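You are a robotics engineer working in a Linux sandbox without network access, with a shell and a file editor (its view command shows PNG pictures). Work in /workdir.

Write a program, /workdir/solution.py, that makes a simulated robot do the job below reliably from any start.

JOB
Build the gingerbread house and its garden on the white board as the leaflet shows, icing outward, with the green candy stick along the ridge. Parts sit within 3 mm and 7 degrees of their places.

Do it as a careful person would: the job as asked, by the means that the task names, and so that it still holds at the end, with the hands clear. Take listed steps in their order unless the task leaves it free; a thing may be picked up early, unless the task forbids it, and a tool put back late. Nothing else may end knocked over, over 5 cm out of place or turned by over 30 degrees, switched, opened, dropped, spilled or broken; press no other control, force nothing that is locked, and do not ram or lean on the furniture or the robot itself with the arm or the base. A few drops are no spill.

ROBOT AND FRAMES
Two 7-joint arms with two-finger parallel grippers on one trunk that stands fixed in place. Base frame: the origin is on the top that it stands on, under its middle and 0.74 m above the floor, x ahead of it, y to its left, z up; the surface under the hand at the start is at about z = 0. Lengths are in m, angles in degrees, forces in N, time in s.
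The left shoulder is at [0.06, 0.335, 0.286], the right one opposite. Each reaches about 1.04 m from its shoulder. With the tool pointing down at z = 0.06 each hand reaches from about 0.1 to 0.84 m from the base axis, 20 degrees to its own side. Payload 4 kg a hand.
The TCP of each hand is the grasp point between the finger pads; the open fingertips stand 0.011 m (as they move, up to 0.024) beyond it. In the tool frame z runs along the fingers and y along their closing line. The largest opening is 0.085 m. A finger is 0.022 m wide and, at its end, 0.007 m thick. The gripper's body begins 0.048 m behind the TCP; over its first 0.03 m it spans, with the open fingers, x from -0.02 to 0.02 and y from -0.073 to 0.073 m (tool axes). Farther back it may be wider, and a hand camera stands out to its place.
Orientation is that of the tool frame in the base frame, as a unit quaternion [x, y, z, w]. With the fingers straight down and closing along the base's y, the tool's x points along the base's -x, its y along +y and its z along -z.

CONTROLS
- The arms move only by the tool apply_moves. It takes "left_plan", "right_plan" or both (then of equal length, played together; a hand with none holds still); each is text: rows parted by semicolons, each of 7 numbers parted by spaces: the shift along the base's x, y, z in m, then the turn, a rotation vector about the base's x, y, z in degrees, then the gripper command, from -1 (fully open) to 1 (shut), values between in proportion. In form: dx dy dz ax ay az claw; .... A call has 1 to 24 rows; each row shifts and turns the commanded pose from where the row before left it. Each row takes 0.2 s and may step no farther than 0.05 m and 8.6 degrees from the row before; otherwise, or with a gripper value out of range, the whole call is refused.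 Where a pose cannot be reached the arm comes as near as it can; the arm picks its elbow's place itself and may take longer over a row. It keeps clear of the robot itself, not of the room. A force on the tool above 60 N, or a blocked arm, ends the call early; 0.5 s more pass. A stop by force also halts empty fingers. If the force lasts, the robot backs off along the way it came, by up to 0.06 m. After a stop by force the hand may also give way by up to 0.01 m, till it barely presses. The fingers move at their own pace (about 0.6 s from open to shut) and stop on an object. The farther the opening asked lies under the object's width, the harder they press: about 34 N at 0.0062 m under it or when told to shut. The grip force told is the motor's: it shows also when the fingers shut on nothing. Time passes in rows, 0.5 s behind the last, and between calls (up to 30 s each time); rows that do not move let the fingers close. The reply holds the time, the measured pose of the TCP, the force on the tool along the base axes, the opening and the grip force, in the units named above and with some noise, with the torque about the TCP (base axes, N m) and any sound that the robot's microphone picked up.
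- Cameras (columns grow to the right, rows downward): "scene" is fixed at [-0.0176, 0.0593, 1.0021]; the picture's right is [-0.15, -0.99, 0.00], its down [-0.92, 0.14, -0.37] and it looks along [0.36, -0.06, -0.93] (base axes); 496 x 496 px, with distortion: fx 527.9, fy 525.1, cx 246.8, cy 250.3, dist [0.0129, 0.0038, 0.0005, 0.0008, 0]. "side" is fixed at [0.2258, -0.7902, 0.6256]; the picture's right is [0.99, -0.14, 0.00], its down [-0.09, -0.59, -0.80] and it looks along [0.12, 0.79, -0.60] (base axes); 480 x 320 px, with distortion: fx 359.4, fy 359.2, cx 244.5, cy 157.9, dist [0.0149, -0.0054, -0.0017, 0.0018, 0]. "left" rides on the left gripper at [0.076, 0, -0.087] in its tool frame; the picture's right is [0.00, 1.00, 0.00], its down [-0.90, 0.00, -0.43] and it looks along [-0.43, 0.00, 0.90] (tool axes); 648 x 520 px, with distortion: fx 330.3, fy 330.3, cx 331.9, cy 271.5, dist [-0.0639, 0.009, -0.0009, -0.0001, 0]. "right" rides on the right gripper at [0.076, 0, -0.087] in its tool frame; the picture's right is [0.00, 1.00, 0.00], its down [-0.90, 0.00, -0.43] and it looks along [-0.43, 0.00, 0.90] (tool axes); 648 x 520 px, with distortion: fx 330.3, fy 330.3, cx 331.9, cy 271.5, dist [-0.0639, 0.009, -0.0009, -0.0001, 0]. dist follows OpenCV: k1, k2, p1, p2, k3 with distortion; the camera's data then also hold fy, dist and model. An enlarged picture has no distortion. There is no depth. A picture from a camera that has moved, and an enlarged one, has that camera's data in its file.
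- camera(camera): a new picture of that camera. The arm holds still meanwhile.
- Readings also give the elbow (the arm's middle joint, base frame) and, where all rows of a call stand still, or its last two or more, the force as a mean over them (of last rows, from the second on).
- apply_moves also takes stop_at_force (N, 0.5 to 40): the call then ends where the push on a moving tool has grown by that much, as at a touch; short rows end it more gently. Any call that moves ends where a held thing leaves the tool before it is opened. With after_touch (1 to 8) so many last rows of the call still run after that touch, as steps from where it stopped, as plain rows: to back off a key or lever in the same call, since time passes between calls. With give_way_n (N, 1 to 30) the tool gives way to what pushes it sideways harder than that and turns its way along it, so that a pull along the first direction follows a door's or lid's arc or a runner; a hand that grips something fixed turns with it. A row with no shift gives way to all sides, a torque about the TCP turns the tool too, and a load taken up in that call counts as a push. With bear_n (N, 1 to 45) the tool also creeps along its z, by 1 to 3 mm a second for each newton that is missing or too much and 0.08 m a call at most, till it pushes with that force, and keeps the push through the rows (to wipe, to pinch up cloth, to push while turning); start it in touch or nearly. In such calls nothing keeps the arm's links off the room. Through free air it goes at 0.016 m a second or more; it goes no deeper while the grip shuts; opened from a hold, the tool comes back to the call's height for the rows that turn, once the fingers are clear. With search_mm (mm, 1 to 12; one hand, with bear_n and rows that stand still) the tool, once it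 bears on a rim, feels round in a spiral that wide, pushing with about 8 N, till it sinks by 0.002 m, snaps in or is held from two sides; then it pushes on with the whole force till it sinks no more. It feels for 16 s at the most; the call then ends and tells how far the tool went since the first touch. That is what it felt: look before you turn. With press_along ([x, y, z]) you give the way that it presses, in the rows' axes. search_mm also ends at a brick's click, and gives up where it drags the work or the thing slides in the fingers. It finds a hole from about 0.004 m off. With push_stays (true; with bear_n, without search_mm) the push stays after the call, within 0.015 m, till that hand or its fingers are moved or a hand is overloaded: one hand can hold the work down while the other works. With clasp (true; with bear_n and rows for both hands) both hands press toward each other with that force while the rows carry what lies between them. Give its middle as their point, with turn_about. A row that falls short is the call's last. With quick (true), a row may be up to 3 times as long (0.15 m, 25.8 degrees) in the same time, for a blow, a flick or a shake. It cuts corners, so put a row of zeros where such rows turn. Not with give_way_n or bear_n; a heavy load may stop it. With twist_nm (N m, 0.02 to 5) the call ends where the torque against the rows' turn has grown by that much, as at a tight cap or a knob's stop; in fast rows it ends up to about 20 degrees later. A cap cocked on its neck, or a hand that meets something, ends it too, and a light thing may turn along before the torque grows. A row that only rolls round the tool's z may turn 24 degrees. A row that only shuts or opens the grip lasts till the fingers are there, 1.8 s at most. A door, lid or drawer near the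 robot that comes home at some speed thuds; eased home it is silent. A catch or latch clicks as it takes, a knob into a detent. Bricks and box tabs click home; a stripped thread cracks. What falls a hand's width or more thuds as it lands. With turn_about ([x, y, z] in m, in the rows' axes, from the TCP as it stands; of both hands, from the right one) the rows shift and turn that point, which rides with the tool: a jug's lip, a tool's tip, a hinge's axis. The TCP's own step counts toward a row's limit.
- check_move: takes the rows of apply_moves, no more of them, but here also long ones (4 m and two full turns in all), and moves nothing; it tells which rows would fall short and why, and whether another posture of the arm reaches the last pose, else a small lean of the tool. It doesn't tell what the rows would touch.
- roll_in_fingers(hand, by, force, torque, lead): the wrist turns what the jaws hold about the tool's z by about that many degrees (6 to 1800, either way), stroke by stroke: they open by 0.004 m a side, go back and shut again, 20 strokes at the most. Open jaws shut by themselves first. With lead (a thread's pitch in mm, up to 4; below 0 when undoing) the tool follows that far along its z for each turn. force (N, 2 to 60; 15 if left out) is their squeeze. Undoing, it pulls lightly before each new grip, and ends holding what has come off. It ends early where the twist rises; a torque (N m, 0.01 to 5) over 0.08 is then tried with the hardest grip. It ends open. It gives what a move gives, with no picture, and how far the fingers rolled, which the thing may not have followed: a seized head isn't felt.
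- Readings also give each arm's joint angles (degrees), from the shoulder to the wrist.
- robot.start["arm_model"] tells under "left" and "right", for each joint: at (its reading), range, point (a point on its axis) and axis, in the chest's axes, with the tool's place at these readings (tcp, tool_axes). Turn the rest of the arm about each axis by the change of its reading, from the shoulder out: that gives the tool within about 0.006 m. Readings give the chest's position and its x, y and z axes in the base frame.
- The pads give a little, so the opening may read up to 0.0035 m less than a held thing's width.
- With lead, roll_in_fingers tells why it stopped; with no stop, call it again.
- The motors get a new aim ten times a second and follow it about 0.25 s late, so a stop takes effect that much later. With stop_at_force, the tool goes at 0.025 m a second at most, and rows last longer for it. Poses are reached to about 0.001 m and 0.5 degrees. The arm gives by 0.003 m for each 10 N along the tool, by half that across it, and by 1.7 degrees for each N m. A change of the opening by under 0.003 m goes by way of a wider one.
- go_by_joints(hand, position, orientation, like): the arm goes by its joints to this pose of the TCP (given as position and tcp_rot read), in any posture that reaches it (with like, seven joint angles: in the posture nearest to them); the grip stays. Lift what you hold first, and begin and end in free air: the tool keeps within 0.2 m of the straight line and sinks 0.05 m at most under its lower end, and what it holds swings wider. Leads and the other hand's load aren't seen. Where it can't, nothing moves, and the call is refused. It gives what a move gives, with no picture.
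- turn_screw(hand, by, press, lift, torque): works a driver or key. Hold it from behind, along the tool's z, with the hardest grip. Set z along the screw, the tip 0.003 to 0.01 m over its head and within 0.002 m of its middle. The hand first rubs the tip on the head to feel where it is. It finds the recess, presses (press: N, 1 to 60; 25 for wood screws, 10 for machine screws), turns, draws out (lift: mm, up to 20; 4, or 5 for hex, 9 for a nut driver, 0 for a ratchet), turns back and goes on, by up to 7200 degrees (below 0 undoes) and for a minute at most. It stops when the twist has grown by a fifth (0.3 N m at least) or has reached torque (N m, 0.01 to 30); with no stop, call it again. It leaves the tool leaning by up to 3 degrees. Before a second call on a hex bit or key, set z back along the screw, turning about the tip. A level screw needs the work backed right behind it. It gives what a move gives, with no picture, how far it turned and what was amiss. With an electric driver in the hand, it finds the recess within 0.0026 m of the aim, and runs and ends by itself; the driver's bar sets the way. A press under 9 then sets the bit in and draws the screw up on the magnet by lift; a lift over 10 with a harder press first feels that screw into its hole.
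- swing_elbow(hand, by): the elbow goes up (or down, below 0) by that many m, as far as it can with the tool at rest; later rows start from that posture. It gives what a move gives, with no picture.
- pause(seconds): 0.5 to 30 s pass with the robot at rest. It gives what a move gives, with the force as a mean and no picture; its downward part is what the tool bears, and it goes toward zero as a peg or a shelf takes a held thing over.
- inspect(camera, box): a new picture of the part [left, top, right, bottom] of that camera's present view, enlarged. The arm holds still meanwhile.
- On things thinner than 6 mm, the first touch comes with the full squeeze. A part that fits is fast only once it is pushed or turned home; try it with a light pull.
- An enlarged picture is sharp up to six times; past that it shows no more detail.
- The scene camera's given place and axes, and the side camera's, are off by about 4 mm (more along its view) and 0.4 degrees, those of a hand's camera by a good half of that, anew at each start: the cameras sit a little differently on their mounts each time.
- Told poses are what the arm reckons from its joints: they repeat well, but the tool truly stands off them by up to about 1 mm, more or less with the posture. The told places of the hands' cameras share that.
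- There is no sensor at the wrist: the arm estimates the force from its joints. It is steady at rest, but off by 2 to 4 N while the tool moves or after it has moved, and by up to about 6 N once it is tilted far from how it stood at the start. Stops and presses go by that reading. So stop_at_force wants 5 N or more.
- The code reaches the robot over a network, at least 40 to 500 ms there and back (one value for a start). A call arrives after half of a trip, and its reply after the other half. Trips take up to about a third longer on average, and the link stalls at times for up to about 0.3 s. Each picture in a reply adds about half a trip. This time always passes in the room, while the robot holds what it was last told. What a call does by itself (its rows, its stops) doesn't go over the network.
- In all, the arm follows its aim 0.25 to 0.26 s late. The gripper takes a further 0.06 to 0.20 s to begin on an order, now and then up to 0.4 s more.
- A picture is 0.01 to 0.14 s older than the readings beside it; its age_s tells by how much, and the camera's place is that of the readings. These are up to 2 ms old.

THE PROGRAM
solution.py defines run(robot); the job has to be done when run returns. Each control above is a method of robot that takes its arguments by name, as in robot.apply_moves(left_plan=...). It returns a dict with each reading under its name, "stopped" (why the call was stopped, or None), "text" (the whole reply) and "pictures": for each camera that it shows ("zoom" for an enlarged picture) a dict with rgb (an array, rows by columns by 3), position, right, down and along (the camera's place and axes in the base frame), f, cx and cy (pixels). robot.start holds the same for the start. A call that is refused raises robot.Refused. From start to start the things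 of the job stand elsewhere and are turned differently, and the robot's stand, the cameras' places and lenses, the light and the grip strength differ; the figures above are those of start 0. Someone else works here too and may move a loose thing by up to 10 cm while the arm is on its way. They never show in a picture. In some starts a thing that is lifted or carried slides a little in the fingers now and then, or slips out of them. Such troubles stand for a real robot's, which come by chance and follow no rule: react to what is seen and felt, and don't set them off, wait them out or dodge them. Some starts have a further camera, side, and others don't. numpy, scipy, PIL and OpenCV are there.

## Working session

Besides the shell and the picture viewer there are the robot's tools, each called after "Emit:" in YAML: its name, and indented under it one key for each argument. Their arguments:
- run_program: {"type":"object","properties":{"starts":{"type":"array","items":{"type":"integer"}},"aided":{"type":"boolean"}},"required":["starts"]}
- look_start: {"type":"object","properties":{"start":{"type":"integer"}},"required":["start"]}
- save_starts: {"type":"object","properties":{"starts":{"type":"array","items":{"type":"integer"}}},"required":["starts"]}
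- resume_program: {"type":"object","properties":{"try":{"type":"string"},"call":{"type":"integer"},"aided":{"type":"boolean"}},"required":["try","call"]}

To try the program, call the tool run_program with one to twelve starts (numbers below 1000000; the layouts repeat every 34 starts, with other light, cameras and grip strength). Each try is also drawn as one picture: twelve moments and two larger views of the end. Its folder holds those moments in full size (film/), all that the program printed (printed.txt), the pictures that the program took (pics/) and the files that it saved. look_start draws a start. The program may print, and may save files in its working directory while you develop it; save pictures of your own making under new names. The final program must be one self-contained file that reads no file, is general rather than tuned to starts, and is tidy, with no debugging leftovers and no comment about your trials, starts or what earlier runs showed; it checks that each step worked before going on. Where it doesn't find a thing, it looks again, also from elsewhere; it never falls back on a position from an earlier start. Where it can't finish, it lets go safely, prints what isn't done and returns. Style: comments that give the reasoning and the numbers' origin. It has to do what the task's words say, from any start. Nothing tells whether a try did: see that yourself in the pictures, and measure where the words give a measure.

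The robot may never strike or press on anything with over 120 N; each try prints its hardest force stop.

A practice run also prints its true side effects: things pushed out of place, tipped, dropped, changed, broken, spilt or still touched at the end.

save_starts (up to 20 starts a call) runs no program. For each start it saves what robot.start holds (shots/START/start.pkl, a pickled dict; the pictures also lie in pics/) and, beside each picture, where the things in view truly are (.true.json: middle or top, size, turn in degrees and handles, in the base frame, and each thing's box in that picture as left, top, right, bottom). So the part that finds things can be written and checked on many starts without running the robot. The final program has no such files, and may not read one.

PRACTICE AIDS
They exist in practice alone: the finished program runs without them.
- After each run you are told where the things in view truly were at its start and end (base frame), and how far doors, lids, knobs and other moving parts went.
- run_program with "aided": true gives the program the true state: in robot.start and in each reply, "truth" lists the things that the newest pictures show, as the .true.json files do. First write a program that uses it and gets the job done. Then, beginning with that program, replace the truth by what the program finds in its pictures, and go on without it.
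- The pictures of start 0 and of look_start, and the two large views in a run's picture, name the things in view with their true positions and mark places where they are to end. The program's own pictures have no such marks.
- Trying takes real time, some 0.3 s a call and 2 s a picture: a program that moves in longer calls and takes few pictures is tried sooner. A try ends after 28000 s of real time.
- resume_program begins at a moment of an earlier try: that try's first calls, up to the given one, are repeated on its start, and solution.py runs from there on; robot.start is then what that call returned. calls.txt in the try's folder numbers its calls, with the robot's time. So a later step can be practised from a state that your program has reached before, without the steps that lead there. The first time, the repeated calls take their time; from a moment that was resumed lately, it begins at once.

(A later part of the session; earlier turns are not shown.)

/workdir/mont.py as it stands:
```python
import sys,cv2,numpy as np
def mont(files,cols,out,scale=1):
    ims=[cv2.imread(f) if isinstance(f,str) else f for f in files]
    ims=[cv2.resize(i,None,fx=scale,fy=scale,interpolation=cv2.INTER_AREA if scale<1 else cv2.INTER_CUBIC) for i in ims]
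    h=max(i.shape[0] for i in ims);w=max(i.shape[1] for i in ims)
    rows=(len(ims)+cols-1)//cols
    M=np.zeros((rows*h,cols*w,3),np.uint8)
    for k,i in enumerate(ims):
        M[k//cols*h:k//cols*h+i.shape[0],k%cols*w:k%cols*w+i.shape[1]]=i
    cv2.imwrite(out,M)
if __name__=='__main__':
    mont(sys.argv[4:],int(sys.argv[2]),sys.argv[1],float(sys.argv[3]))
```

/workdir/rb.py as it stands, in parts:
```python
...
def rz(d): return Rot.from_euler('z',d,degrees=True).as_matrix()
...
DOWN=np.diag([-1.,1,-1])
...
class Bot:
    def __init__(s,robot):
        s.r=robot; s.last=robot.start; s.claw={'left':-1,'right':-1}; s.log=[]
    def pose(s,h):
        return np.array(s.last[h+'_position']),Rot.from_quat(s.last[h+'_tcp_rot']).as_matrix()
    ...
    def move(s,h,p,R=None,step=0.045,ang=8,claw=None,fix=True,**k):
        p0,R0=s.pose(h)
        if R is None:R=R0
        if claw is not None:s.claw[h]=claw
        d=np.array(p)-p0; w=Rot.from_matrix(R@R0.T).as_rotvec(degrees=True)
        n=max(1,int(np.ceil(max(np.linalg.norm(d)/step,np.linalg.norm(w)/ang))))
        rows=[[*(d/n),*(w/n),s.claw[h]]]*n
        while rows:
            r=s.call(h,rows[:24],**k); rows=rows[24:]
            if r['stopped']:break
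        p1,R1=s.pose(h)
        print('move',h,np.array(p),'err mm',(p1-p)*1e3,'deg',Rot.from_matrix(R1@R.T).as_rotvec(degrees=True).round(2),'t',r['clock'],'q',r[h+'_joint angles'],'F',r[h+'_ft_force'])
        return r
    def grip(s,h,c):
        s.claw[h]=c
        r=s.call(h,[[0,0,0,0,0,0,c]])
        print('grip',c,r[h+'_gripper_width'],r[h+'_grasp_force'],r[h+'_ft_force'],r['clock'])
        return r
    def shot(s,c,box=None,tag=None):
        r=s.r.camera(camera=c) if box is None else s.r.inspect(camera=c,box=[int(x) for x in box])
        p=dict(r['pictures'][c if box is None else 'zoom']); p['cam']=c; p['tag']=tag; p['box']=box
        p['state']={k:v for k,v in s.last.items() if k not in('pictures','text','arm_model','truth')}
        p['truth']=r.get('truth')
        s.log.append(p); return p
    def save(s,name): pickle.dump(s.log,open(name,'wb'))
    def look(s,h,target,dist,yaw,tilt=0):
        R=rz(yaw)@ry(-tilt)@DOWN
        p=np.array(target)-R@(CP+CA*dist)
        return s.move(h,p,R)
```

```bash
cd /workdir; head -c 1500 runs/004_start0/printed.txt; ls . runs/004_start0; cat runs/004_start0/calls.txt | head -8; cd runs/004_start0/pics; ls | grep png | tr '\n' ' '; python3 ../../../mont.py ../../../v/m1.png 3 1 $(ls *.png | sed -n '5,7p;27,32p')
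```

```text
/workdir/runs/004_start0
clock: 1.8
left_position: [0.4242, 0.1773, 0.2544]
left_tcp_rot: [-0.001, 1.0, 0.0, 0.0]
left_ft_force: [-0.3, 0.7, -0.8]
left_torque: [-0.13, 0.0, 0.02]
left_gripper_width: 0.0852
left_grasp_force: 0.1
left_joint angles: [-5.1, 18.7, -36.7, 98.3, 12.0, 67.0, 145.1]
left_elbow: [0.1901, 0.3479, 0.6861]
right_position: [0.3481, -0.4506, 0.3475]
right_tcp_rot: [-0.001, 1.0, 0.003, 0.002]
right_ft_force: [0.9, 0.6, -1.1]
right_torque: [-0.05, 0.11, 0.12]
right_gripper_width: 0.0852
right_grasp_force: 0.1
right_joint angles: [-88.6, 33.8, -106.1, 97.4, 32.1, 92.3, 161.3]
right_elbow: [0.0521, -0.5589, 0.639]
right joints allow a turn about the tool's z of: [360.0, -40.0]
chest position: [-0.0001, -0.0002, 0.2857]
chest axes: [[1.0, -0.0001, 0.0], [0.0001, 1.0, 0.0], [0.0, 0.0, 1.0]] dict_keys(['stopped', 'text', 'clock', 'left_position', 'left_tcp_rot', 'left_ft_force', 'left_torque', 'left_gripper_width', 'left_grasp_force', 'left_joint angles', 'left_elbow', 'right_position', 'right_tcp_rot', 'right_ft_force', 'right_torque', 'right_gripper_width', 'right_grasp_force', 'right_joint angles', 'right_elbow', "right joints allow a turn about the tool's z of", 'chest position', 'chest axes', 'pictures'])
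move left [0.3879 0.039  0.1768] err mm [-0.2   0.4   0.89] deg [0.   0.   0.11] t 3.9 q [17.6, 29.9, -35.2, 98.5, 19.8, 57.9, 120.1] F [-1.3, 1.3, 0.9]
4.283752918243408
5.711041688919067
move left [0.4468 0.039  0.1512] err mm [-0.5072 -0.6    -0.2999] deg.:
__pycache__
mont.py
pics
rb.py
runs
shots
solution.py
start0
v

runs/004_start0:
calls.txt
ex1.pkl
film
film.png
pics
printed.txt
solution.py
1 1.8 s apply_moves
2 3.9 s apply_moves
3 4.0 s camera
4 4.1 s inspect
5 6.1 s apply_moves
6 6.1 s camera
7 6.2 s inspect
8 8.3 s apply_moves
000_left.png 000_right.png 000_scene.png 000_side.png 003_left.png 004_zoom.png 007_left.png 008_zoom.png 010_left.png 011_zoom.png 013_left.png 014_zoom.png 017_left.png 018_zoom.png 020_left.png 021_zoom.png 023_left.png 024_zoom.png 027_left.png 028_zoom.png 030_left.png 031_zoom.png 034_left.png 035_zoom.png 037_left.png 038_zoom.png 041_left.png 042_zoom.png 043_zoom.png 044_zoom.png 046_left.png 047_zoom.png 
```

View /workdir/v/m1.png

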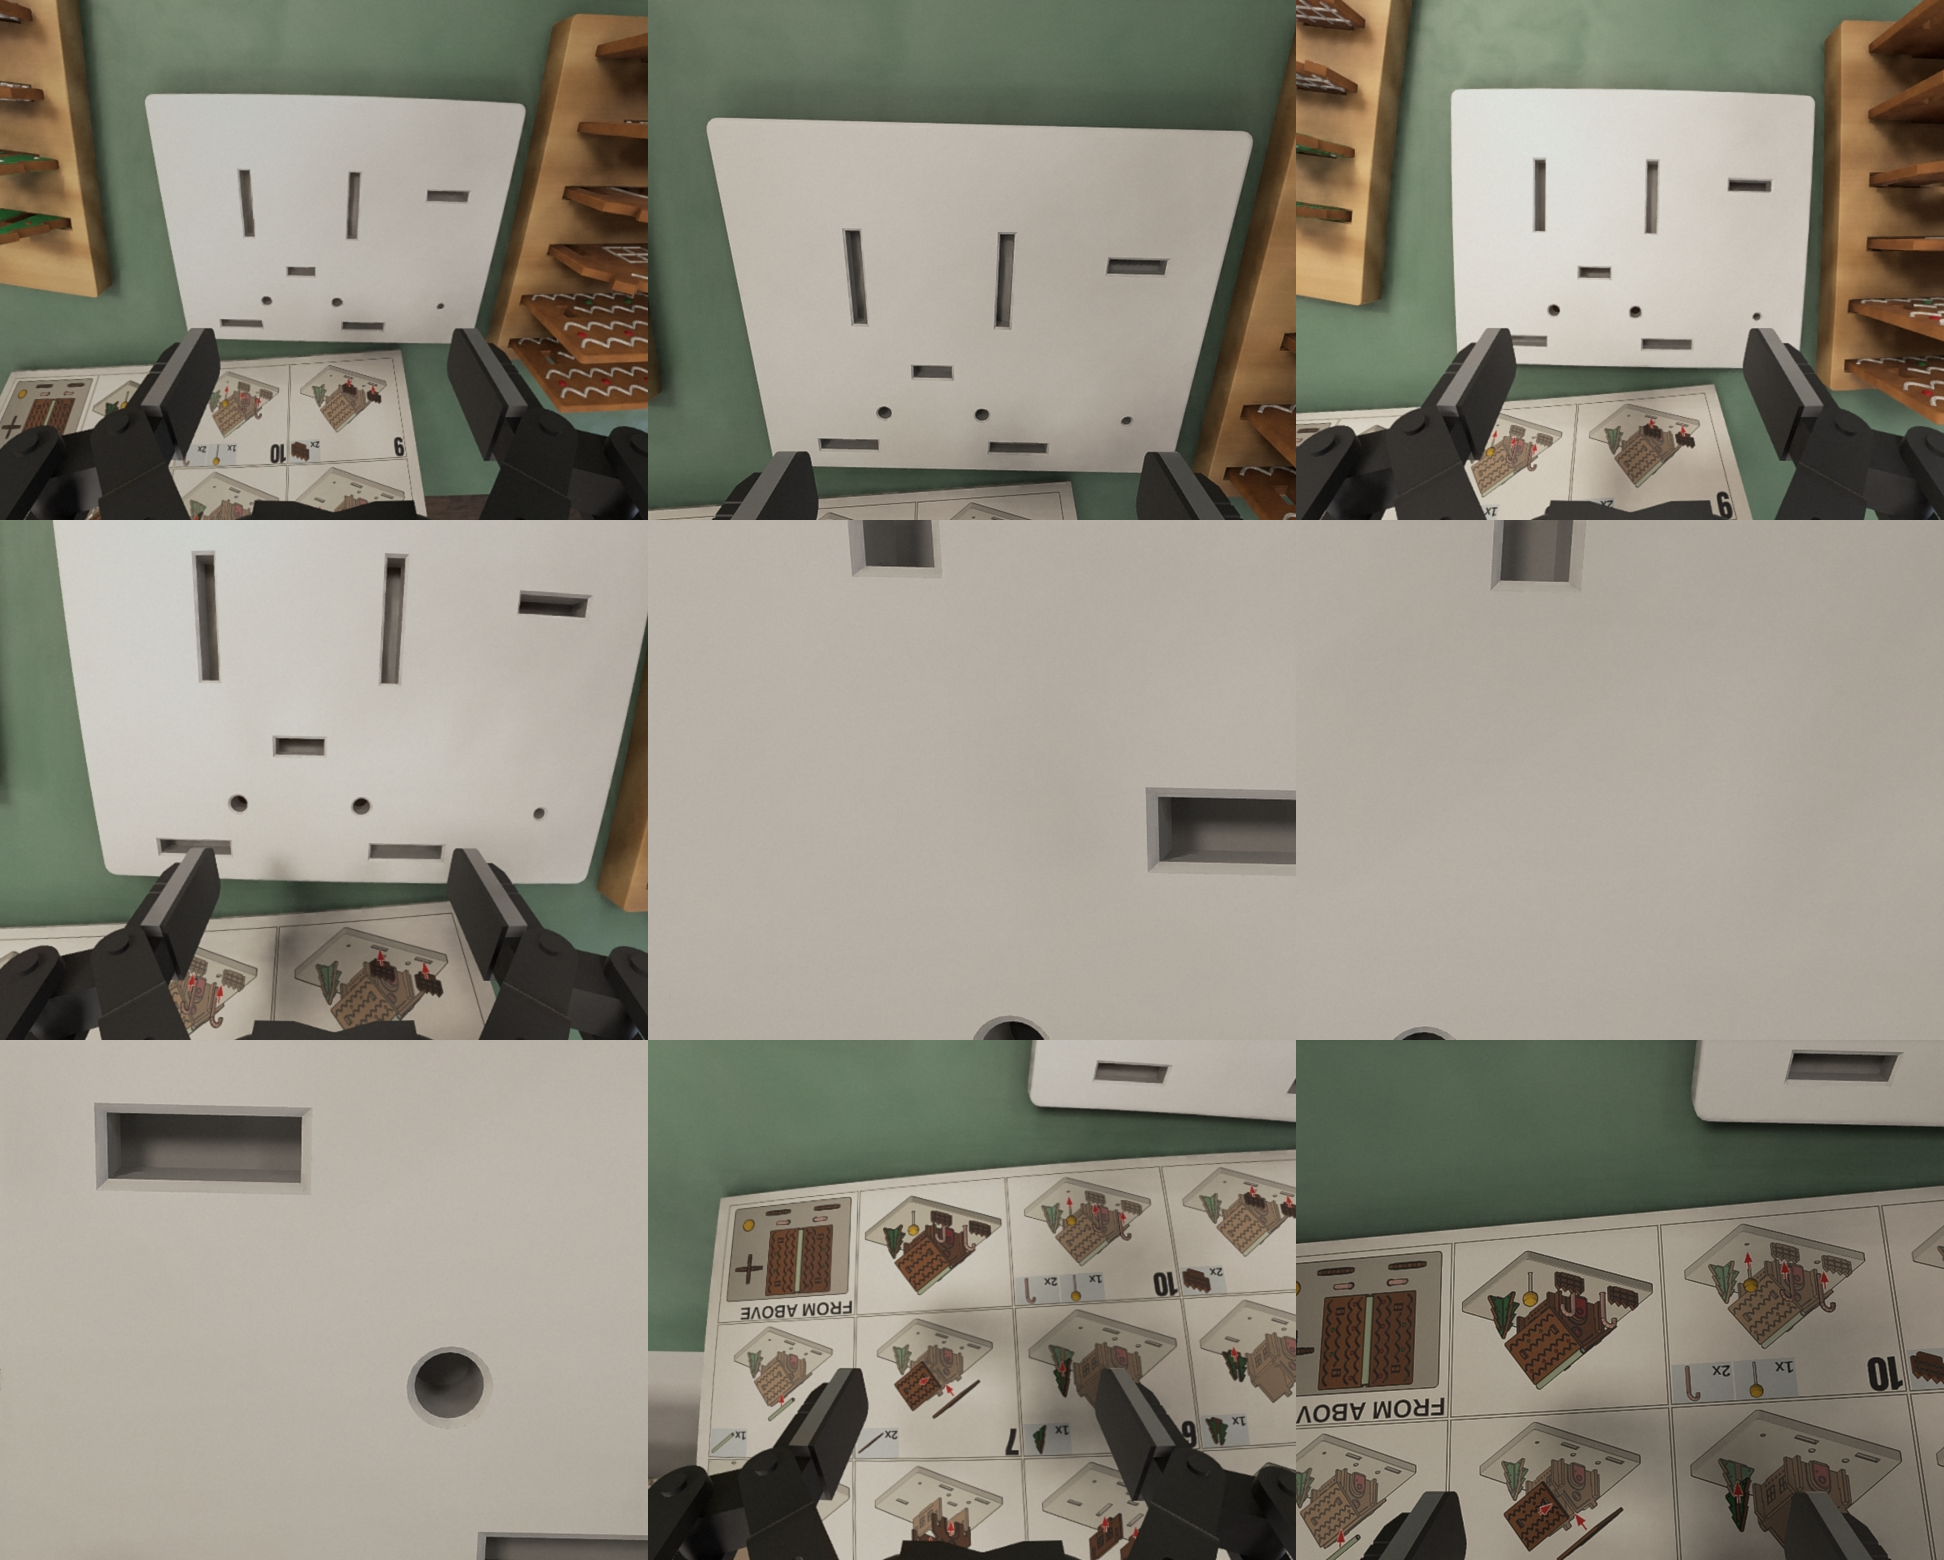

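```bash
cd /workdir; python3 - <<'E'
import re
s=open('rb.py').read()
s=s.replace("s.log=[]\n","s.log=[]; s.cmd={h:s.pose(h) for h in('left','right')}\n",1)
s=s.replace("        p0,R0=s.pose(h)\n        if R is None","        p0,R0=s.cmd[h]\n        if R is None")
s=s.replace("        p1,R1=s.pose(h)\n","        p1,R1=s.pose(h); s.cmd[h]=(p1,R1) if r['stopped'] else (np.array(p),R)\n")
s+='''
    def zoomat(s,c,pic,P,half):
        d=np.array(P)-pic['position']; z=d@pic['along']; u=pic['cx']+pic['f']*(d@pic['right'])/z; v=pic['cy']+pic['f']*(d@pic['down'])/z
        H,W=pic['rgb'].shape[:2]; r=pic['f']*half/z
        return s.shot(c,[max(0,u-r*W/H),max(0,v-r),min(W,u+r*W/H),min(H,v+r)])
'''
open('rb.py','w').write(s)
E
cat > solution.py <<'E'
import sys; sys.path.insert(0,'/workdir')
from rb import *
def run(robot):
    b=Bot(robot)
    b.move('left',[0.33,0.27,0.28])
    b.look('right',[0.585,-0.14,0.07],0.22,0,25)
    b.shot('right',tag='leaf')
    for box in ([170,150,330,280],[280,150,440,280],[390,150,550,280]): b.shot('right',box,tag='leaf')
    b.move('right',[0.4,-0.2,0.3],DOWN)
    S=np.array([0.33,0.16,0.28])
    b.move('left',S,rz(90)@DOWN)
    b.move('right',[0.33,-0.2,0.3],rz(90)@DOWN)
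    b.look('right',S+[0,0,0.04],0.30,90,65)
    for c in (-1,0,0.41,0.7,1,0.41):
        b.grip('left',c); b.shot('right',[130,100,530,420],tag='grip%g'%c)
    b.shot('right',tag='gripall')
    b.move('left',S,DOWN); b.shot('right',tag='gripside')
    b.look('right',S+[0,0,-0.03],0.26,90,65)
    for name,c,top in (('wall',[0.268,0.268],0.081),('gable1',[0.36,0.269],0.117),('gable2',[0.406,0.27],0.117),('roof',[0.498,0.271],0.101)):
        R=rz(91)@DOWN
        b.move('left',c+[0.24],R,claw=0.41)
        b.move('left',c+[top-0.004],step=0.02)
        b.shot('left',tag=name+'pre')
        b.grip('left',1)
        b.move('left',c+[top+0.03],step=0.01)
        b.move('left',c+[0.26])
        b.shot('left',tag=name+'held')
        b.move('left',S,DOWN)
        p=b.shot('right',tag=name); b.zoomat('right',p,S+[0,0,-0.04],0.062)['tag']=name+'z'
        if name in('roof','wall'):
            b.move('left',S,rz(90)@DOWN); b.move('left',S,rz(180)@DOWN);  b.zoomat('right',p,S+[0,0,-0.04],0.062)['tag']=name+'back'
        b.move('left',c+[0.26],R)
        b.move('left',c+[top+0.015])
        b.move('left',c+[top-0.004],step=0.005,stop_at_force=8)
        b.grip('left',0.41)
        b.move('left',c+[0.24])
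    b.save('ex2.pkl')
E
```

```text
(no output)
```

Emit:
run_program:
  starts: [0]

```text
start 0: the program ran to its end; ended at 113 s after 92 calls; force stops 0; side effects: none; picture: runs/005_start0/film.png
truly, at the start (base frame, m): slotted house board middle [0.398, 0.039, 0.01], turned 89.0 degrees; gingerbread side wall middle [0.268, 0.268, 0.047], turned -89.0 degrees; gingerbread door gable middle [0.36, 0.269, 0.064], turned -89.0 degrees; gingerbread roof middle [0.452, 0.27, 0.056], turned -89.0 degrees; gingerbread fence middle [0.244, -0.178, 0.034], turned -99.0 degrees; candy cane middle [0.263, -0.257, 0.044], turned -9.0 degrees; gingerbread side wall middle [0.314, 0.268, 0.047], turned -89.0 degrees; gingerbread window gable middle [0.406, 0.27, 0.064], turned -89.0 degrees; gingerbread roof middle [0.498, 0.271, 0.056], turned -89.0 degrees; gingerbread fence middle [0.289, -0.185, 0.034], turned -99.0 degrees; candy cane middle [0.322, -0.266, 0.044], turned -9.0 degrees; gingerbread door piece middle [0.198, -0.171, 0.04], turned -99.0 degrees; tabbed tree half middle [0.335, -0.192, 0.048], turned -99.0 degrees; pointed tree half middle [0.38, -0.199, 0.051], turned -99.0 degrees; lollipop middle [0.347, -0.374, 0.008], turned -66.0 degrees; candy stick middle [0.369, -0.274, 0.069], turned -9.0 degrees
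truly, at the end (base frame, m): slotted house board middle [0.398, 0.039, 0.01], turned 89.0 degrees; gingerbread side wall middle [0.268, 0.268, 0.047], turned -89.0 degrees; gingerbread door gable middle [0.36, 0.269, 0.064], turned -89.0 degrees; gingerbread roof middle [0.452, 0.27, 0.056], turned -89.0 degrees; gingerbread fence middle [0.244, -0.178, 0.034], turned -99.0 degrees; candy cane middle [0.263, -0.257, 0.044], turned -9.0 degrees; gingerbread side wall middle [0.314, 0.268, 0.047], turned -89.0 degrees; gingerbread window gable middle [0.406, 0.27, 0.064], turned -89.0 degrees; gingerbread roof middle [0.498, 0.271, 0.056], turned -89.0 degrees; gingerbread fence middle [0.289, -0.185, 0.034], turned -99.0 degrees; candy cane middle [0.322, -0.266, 0.044], turned -9.0 degrees; gingerbread door piece middle [0.198, -0.171, 0.04], turned -99.0 degrees; tabbed tree half middle [0.335, -0.192, 0.048], turned -99.0 degrees; pointed tree half middle [0.38, -0.199, 0.051], turned -99.0 degrees; lollipop middle [0.347, -0.374, 0.008], turned -66.0 degrees; candy stick middle [0.369, -0.274, 0.069], turned -9.0 degrees
-0.7  1. ] deg [0.11 0.11 0.  ] t 80.3 q [-21.5, 9.7, -60.9, 106.4, 9.0, 69.2, 137.7] F [0.9, 1.7, -0.8]
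move left [0.406 0.27  0.26 ] err mm [ 0.1 -0.9  0.9] deg [ 0.24 -0.08 -0.35] t 83.7 q [-21.3, 12.1, -37.5, 104.7, 8.3, 65.9, 70.3] F [-1.0, 0.8, -0.7]
move left [0.406 0.27  0.132] err mm [-0.6 -1.   1. ] deg [ 0.33 -0.16 -0.35] t 84.8 q [-14.5, 23.9, -32.1, 118.2, 18.9, 42.8, 59.9] F [0.2, 0.9, 1.9]
move left [0.406 0.27  0.113] err mm [-0.2 -0.5  0.8] deg [ 0.08  0.08 -0.35] t 86.2 q [-13.2, 26.2, -30.6, 119.4, 20.8, 39.6, 58.3] F [-1.9, 0.6, 2.0]
grip 0.41 0.0248 0.0 [-2.0, 1.0, 1.1] 87.2
move left [0.406 0.27  0.24 ] err mm [-1.1 -0.9  0.3] deg [ 0.08 -0.08 -0.35] t 88.4 q [-20.7, 13.3, -37.1, 107.5, 9.2, 62.0, 69.5] F [-0.1, 1.6, -0.3]
move left [0.498 0.271 0.24 ] err mm [ 0.7 -1.   0.4] deg [ 0.08  0.24 -0.35] t 89.5 q [-16.3, 26.0, -35.5, 91.0, 15.9, 68.3, 67.0] F [0.7, 1.2, 0.6]
move left [0.498 0.271 0.097] err mm [ 0.1 -1.   0.3] deg [ 0.08  0.08 -0.35] t 91.7 q [-11.7, 37.0, -29.2, 103.4, 24.2, 46.1, 59.7] F [-1.9, -0.6, -0.7]
grip 1 0.0056 32.3 [-0.7, 0.2, 0.1] 92.8
move left [0.498 0.271 0.131] err mm [-0.4 -0.3  0.4] deg [0.08 0.08 0.13] t 94.2 q [-13.1, 33.7, -31.0, 101.5, 21.8, 50.9, 61.3] F [0.2, 2.8, -1.1]
move left [0.498 0.271 0.26 ] err mm [ 0.  -1.2  0.7] deg [0.16 0.   0.13] t 95.3 q [-16.1, 24.5, -35.1, 88.9, 14.7, 71.2, 67.5] F [-1.2, 0.7, -1.7]
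move left [0.33 0.16 0.28] err mm [-0.1 -0.3  0.3] deg [0.23 0.11 0.11] t 98.4 q [-25.5, 11.6, -67.0, 106.4, 11.5, 69.6, 134.7] F [-0.3, 1.9, -0.9]
move left [0.33 0.16 0.28] err mm [ 0.2 -0.2  1. ] deg [ 0.08  0.08 -0.16] t 101.6 q [-12.4, 7.3, -49.1, 106.5, 5.9, 68.9, 51.5] F [0.1, -0.5, -0.7]
move left [0.33 0.16 0.28] err mm [-0.1  0.   0.9] deg [ 0.34 -0.   -0.11] t 104.6 q [-2.4, 5.9, -37.7, 106.8, 4.1, 68.8, -36.5] F [-1.9, -1.1, -0.2]
move left [0.498 0.271 0.26 ] err mm [-0.2 -0.7  0.5] deg [-0.08  0.24  0.13] t 107.7 q [-23.8, 28.1, -48.2, 88.5, 21.3, 73.2, 61.6] F [0.8, 0.8, -1.5]
move left [0.498 0.271 0.116] err mm [-0.2 -0.9  0.1] deg [ 0.16  0.   -0.11] t 109.1 q [-18.6, 37.9, -40.2, 102.3, 30.8, 51.2, 53.6] F [1.0, 1.1, 1.1]
move left [0.498 0.271 0.097] err mm [-0.6 -0.9 -0.2] deg [ 0.    0.   -0.11] t 110.4 q [-17.6, 39.6, -38.8, 103.5, 32.3, 48.5, 52.3] F [-1.0, 0.2, -0.5]
grip 0.41 0.0248 0.0 [-0.8, -0.6, -0.1] 111.6
move left [0.498 0.271 0.24 ] err mm [-0.5 -1.   0.6] deg [ 0.   -0.16 -0.11] t 113.0 q [-23.3, 28.8, -47.3, 91.3, 22.3, 69.6, 60.8] F [0.0, 1.1, 0.3]
```

```bash
cd /workdir; cut -c1-130 runs/005_start0/printed.txt | head -30; python3 - <<'E'
import pickle,numpy as np
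from mont import mont
L=pickle.load(open('runs/005_start0/ex2.pkl','rb'))
print([p['tag'] for p in L])
g=lambda f:[np.ascontiguousarray(p['rgb'][::-1,::-1,::-1]) for p in L if f(p['tag'])]
mont(g(lambda t:t=='leaf')[1:]+g(lambda t:t in('grip-1','grip0','grip0.41','grip1','gripside','gripall'))[:3]+g(lambda t:t in('grip1','gripside','gripall')),3,'v/m1.png')
mont(g(lambda t:t[-1]=='z' or t.endswith('back'))+g(lambda t:t in('wallheld','gable1held','roofheld')),3,'v/m2.png')
E
```

```text
move left [0.33 0.27 0.28] err mm [ 0.  -0.4  0.2] deg [-0.23 -0.34 -0.  ] t 1.2 q [-22.8, -1.8, -33.6, 113.2, -1.2, 68.0, 169.6] 
move right [ 0.521  -0.14    0.1633] err mm [-1.0531 -0.1    -0.2376] deg [-0.14 -0.07  0.09] t 3.1 q [-2.1, 30.6, -44.9, 112.6, 6
move right [ 0.4 -0.2  0.3] err mm [-0.1  0.  -0.7] deg [ 0.11 -0.34 -0.11] t 5.3 q [-32.6, 22.5, -73.5, 97.3, 22.2, 76.7, 134.9] 
move left [0.33 0.16 0.28] err mm [-0.3 -0.5  0.1] deg [ 0.08  0.24 -0.08] t 8.2 q [-4.6, 6.3, -40.2, 106.8, 4.3, 68.7, 53.1] F [-
move right [ 0.33 -0.2   0.3 ] err mm [-0.2  0.4 -0.5] deg [ 0.16 -0.    0.32] t 11.2 q [-27.4, 55.8, -121.0, 106.7, 47.0, 104.3, 
move right [ 0.33   -0.0291  0.3497] err mm [-0.5    -0.0312  0.1148] deg [-0.11 -0.07 -0.04] t 13.6 q [-27.1, 90.5, -139.2, 127.5
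grip -1 0.0852 0.1 [-0.3, 0.8, -1.6] 14.3
grip 0 0.0432 0.1 [-0.2, 0.9, -1.5] 16.1
grip 0.41 0.0252 0.0 [-0.2, 0.8, -1.5] 17.4
grip 0.7 0.0124 0.0 [-0.3, 0.7, -1.5] 18.5
grip 1 0.0 24.9 [-0.1, 1.0, -1.7] 19.6
grip 0.41 0.0248 0.1 [-0.1, 0.9, -1.7] 20.7
move left [0.33 0.16 0.28] err mm [-0.2 -0.3  0.3] deg [ 0.23  0.23 -0.23] t 23.9 q [-15.3, 8.2, -53.0, 106.4, 7.0, 69.1, 140.2] F
move right [0.33   0.0109 0.28  ] err mm [ 0.     -0.3361 -0.4087] deg [0.07 0.02 0.11] t 25.0 q [-22.3, 98.4, -129.4, 132.8, 92.1
move left [0.268 0.268 0.24 ] err mm [-0.4 -0.9  0.3] deg [-0.16 -0.   -0.03] t 27.9 q [-28.8, -9.3, -37.9, 126.0, -6.6, 61.5, 83.
move left [0.268 0.268 0.077] err mm [-0.5 -0.8  0.3] deg [-0.08  0.24 -0.19] t 30.3 q [-8.3, 20.6, -30.5, 144.8, 30.7, 20.1, 39.4
grip 1 0.0053 31.3 [-0.2, 0.2, 0.2] 31.6
move left [0.268 0.268 0.111] err mm [-0.2 -0.6  0.7] deg [-0.    0.16 -0.19] t 33.0 q [-19.1, 14.1, -41.3, 141.6, 19.1, 29.2, 51.
move left [0.268 0.268 0.26 ] err mm [-0.7 -0.7  0.4] deg [-0.08  0.08 -0.19] t 34.4 q [-36.2, -12.4, -41.6, 123.0, -9.0, 66.6, 88
move left [0.33 0.16 0.28] err mm [ 0.3 -0.8  0.8] deg [0.11 0.23 0.11] t 37.5 q [-17.3, 8.6, -55.5, 106.3, 7.5, 69.1, 139.3] F [-
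move left [0.33 0.16 0.28] err mm [ 0.3 -0.5  0.9] deg [ 0.16 -0.   -0.08] t 40.7 q [-6.6, 6.4, -42.4, 106.6, 4.7, 68.8, 52.7] F [
move left [0.33 0.16 0.28] err mm [ 0.1 -0.1  0.7] deg [ 0.11  0.11 -0.11] t 43.7 q [1.8, 5.5, -32.7, 106.9, 3.1, 68.7, -35.4] F [
move left [0.268 0.268 0.26 ] err mm [-0.8 -0.1  0.3] deg [ 0.08 -0.08  0.13] t 46.8 q [-8.3, -9.8, -20.4, 123.6, -3.6, 65.5, 78.4
move left [0.268 0.268 0.096] err mm [-0.1 -0.3  0.4] deg [ 0.08 -0.08 -0.35] t 48.1 q [-0.6, 14.4, -20.2, 143.6, 12.9, 23.3, 58.4
move left [0.268 0.268 0.077] err mm [-0.2 -0.4  0.5] deg [-0.08 -0.08 -0.27] t 49.5 q [-3.9, 19.5, -25.0, 145.1, 25.7, 18.8, 45.0
grip 0.41 0.0248 0.1 [-0.3, -0.4, 0.9] 50.5
move left [0.268 0.268 0.24 ] err mm [-0.1 -0.8  0.6] deg [-0.08 -0.24 -0.35] t 51.9 q [-25.6, -9.4, -35.2, 126.2, -6.2, 61.2, 83.
move left [0.36  0.269 0.24 ] err mm [ 0.6 -1.   0.6] deg [-0.08  0.08 -0.35] t 53.1 q [-22.9, 7.0, -37.5, 114.0, 4.7, 60.7, 72.5]
move left [0.36  0.269 0.113] err mm [-0.8 -0.3  0.5] deg [-0.16 -0.   -0.19] t 55.1 q [-13.3, 21.6, -31.1, 127.4, 19.1, 35.4, 57.
grip 1 0.0053 32.1 [-0.9, 1.0, 0.3] 56.4
['leaf', 'leaf', 'leaf', 'leaf', 'grip-1', 'grip0', 'grip0.41', 'grip0.7', 'grip1', 'grip0.41', 'gripall', 'gripside', 'wallpre', 'wallheld', 'wall', 'wallz', 'wallback', 'gable1pre', 'gable1held', 'gable1', 'gable1z', 'gable2pre', 'gable2held', 'gable2', 'gable2z', 'roofpre', 'roofheld', 'roof', 'roofz', 'roofback']
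```

View /workdir/v/m1.png

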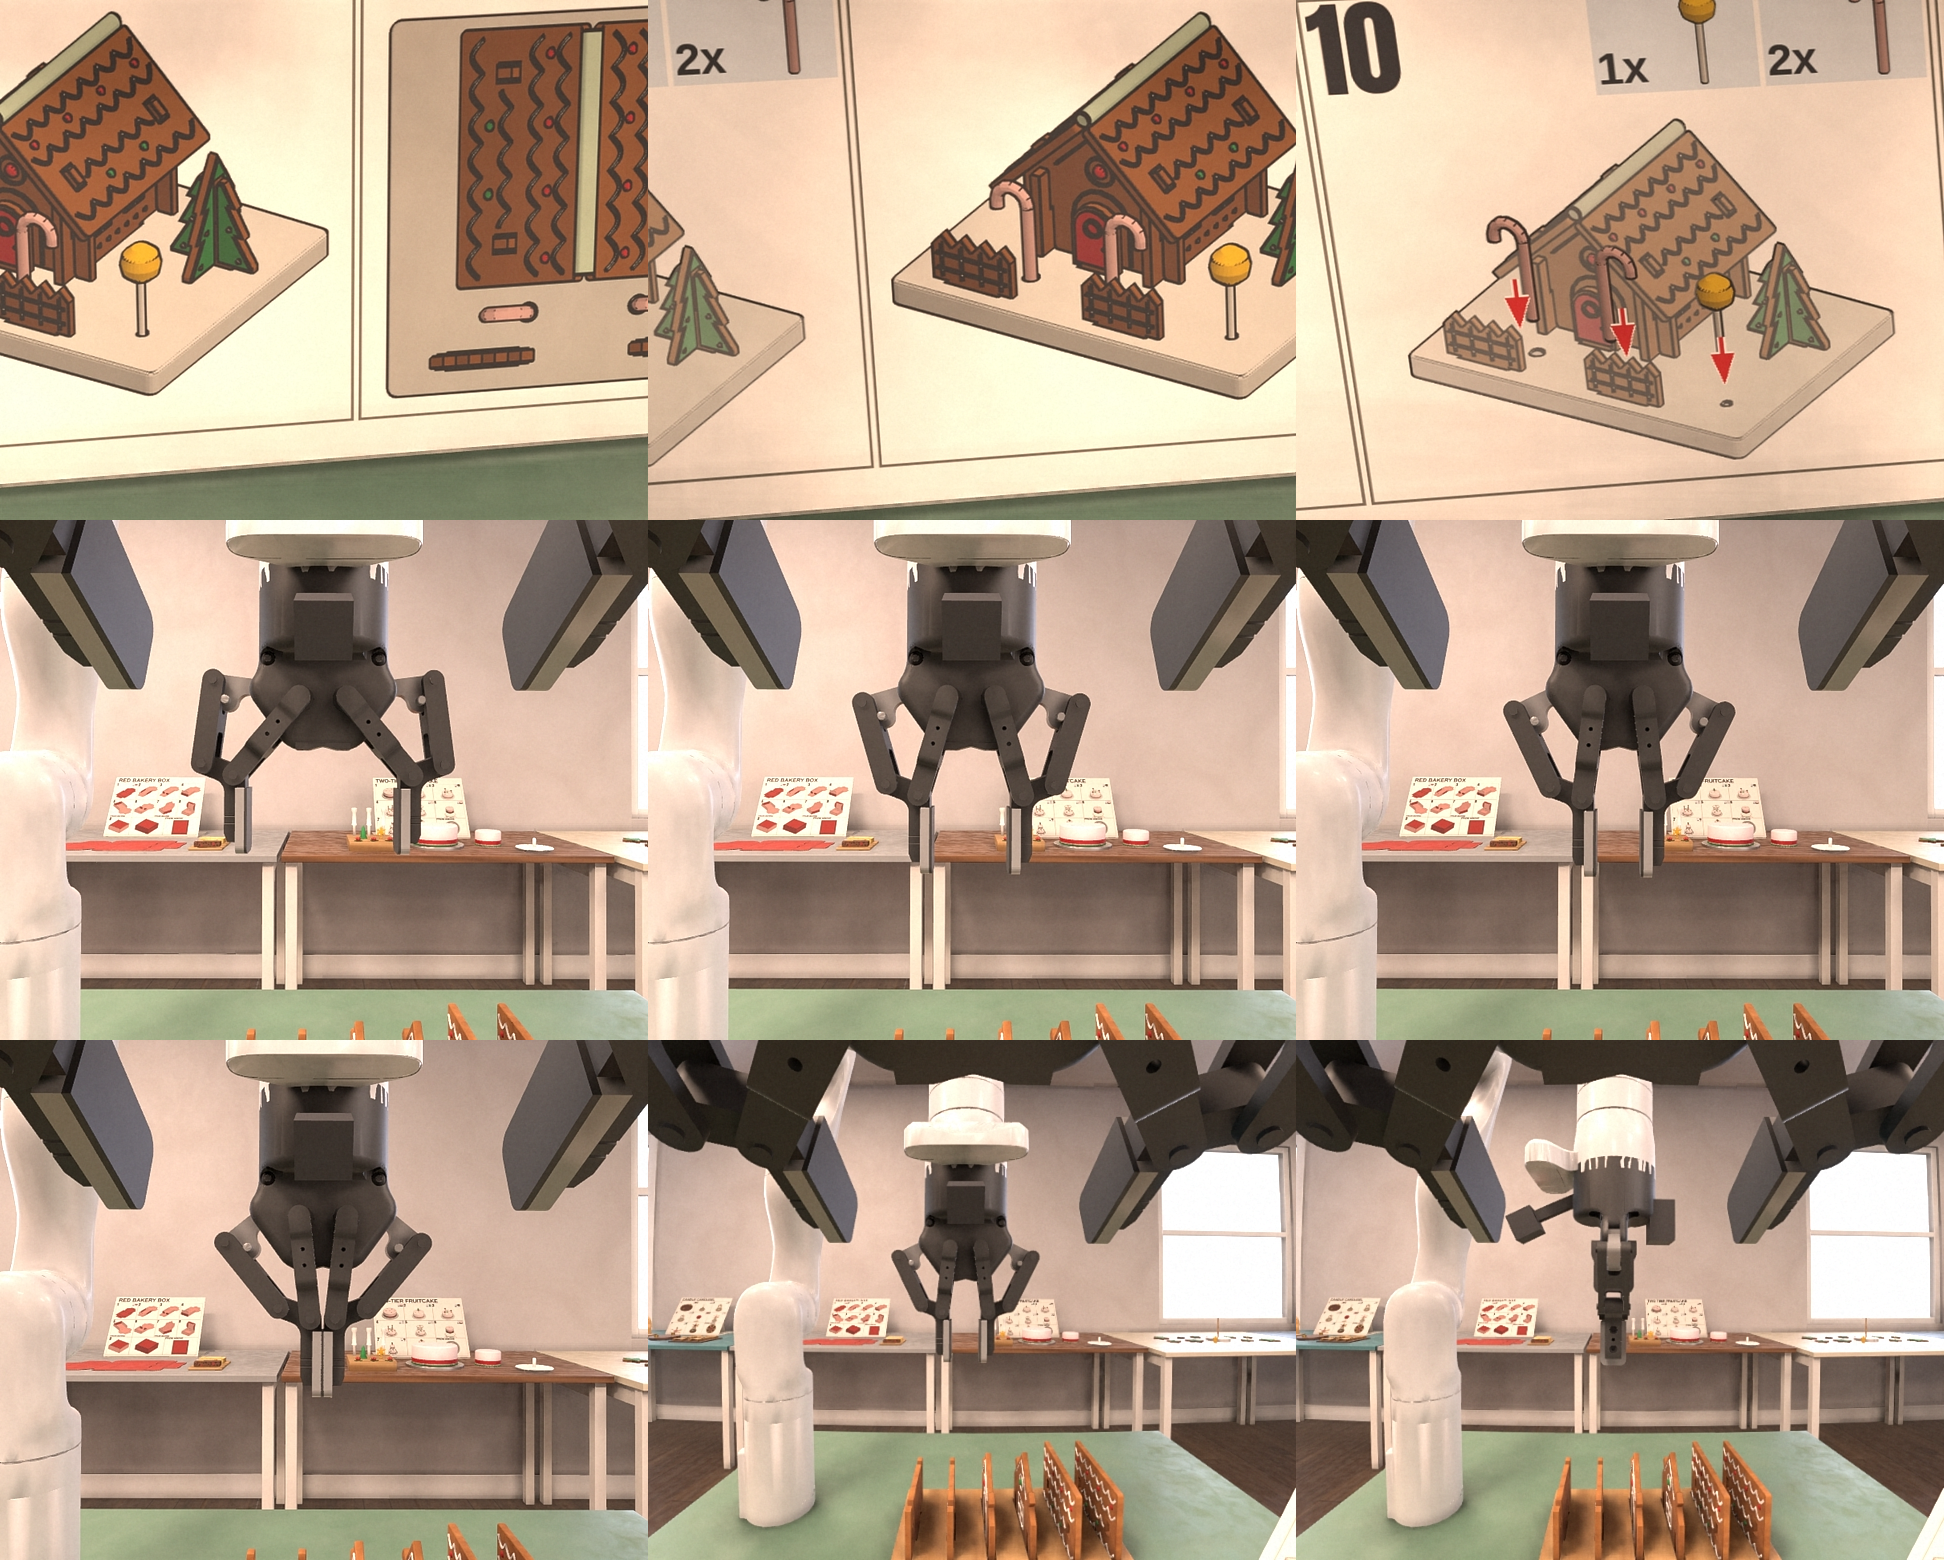

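View /workdir/v/m2.png

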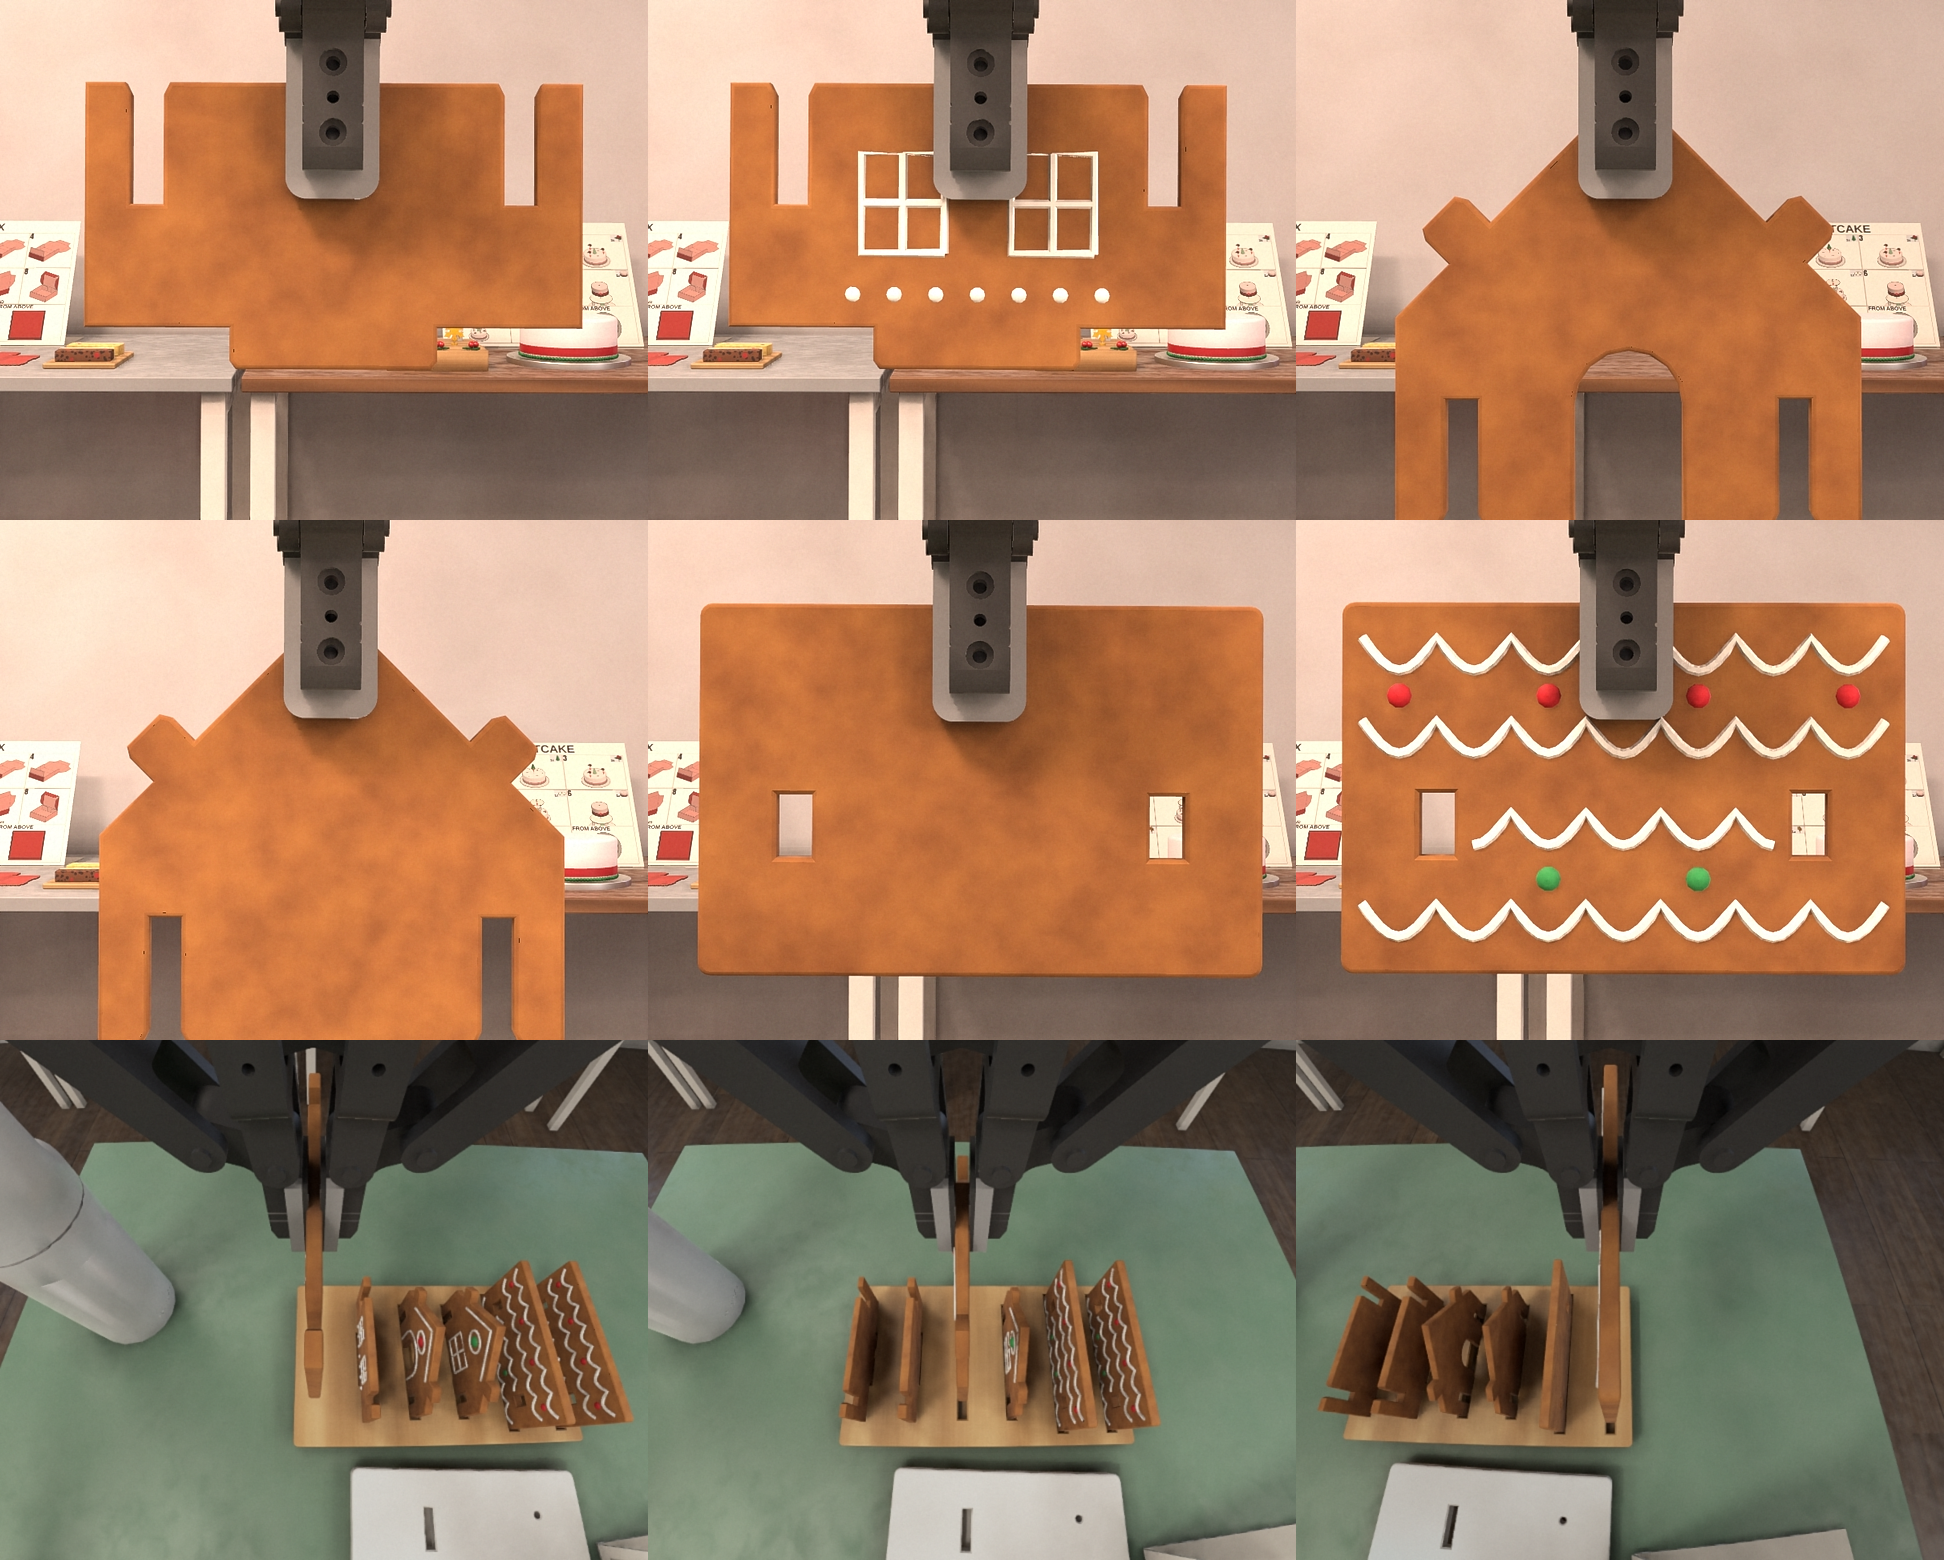

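```bash
cd /workdir; cat > solution.py <<'E'
import sys; sys.path.insert(0,'/workdir')
from rb import *
def run(robot):
    b=Bot(robot)
    b.move('right',[0.3,-0.45,0.3])
    b.look('left',[0.29,-0.22,0.04],0.26,-60,30); b.shot('left',tag='rackside');  b.shot('left',[110,20,550,373],tag='racksidez')
    b.look('left',[0.29,-0.22,0.04],0.3,-9,-10); b.shot('left',tag='racktop'); b.shot('left',[110,20,550,373],tag='racktopz')
    b.look('left',[0.40,0.27,0.04],0.3,60,-10); b.shot('left',tag='bigtop'); b.shot('left',[110,20,550,373],tag='bigtopz')
    b.move('left',[0.33,0.2,0.3],DOWN)
    S=np.array([0.33,-0.16,0.28])
    b.move('left',[0.33,0.2,0.3],rz(-90)@DOWN)
    b.look('left',S+[0,0,-0.03],0.26,-90,65)
    for name,c,top,yaw in (('door',[0.198,-0.171],0.068,81),('fence',[0.244,-0.178],0.056,81),('tree1',[0.335,-0.192],0.084,81),('tree2',[0.38,-0.199],0.091,81),('cane',[0.263,-0.257],0.085,-9),('stick',[0.369,-0.274],0.134,-9)):
        R=rz(yaw)@DOWN
        b.move('right',c+[0.24],R,claw=0.41)
        z=top+(0.008 if name in('door','fence') else 0)
        b.move('right',c+[z],step=0.02)
        b.shot('right',tag=name+'pre')
        b.grip('right',1)
        b.move('right',c+[top+0.04],step=0.01)
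        b.move('right',c+[0.28])
        b.shot('right',tag=name+'held')
        b.move('right',S,DOWN)
        p=b.shot('left',tag=name); b.zoomat('left',p,S+[0,0,-0.04 if name!='stick' else -0.06],0.052 if name!='stick' else .08)['tag']=name+'z'
        if name in('door','fence','tree1','tree2'):
            b.move('right',S,rz(90)@DOWN);b.zoomat('left',p,S+[0,0,-0.04],0.052)['tag']=name+'edge'
            b.move('right',S,rz(180)@DOWN);  b.zoomat('left',p,S+[0,0,-0.04],0.052)['tag']=name+'back'
        b.move('right',c+[0.26],R)
        b.move('right',c+[z+0.025])
        b.move('right',c+[z],step=0.005,stop_at_force=8)
        b.grip('right',0.41)
        b.move('right',c+[0.24])
    b.save('ex3.pkl')
E
```

```text
(no output)
```

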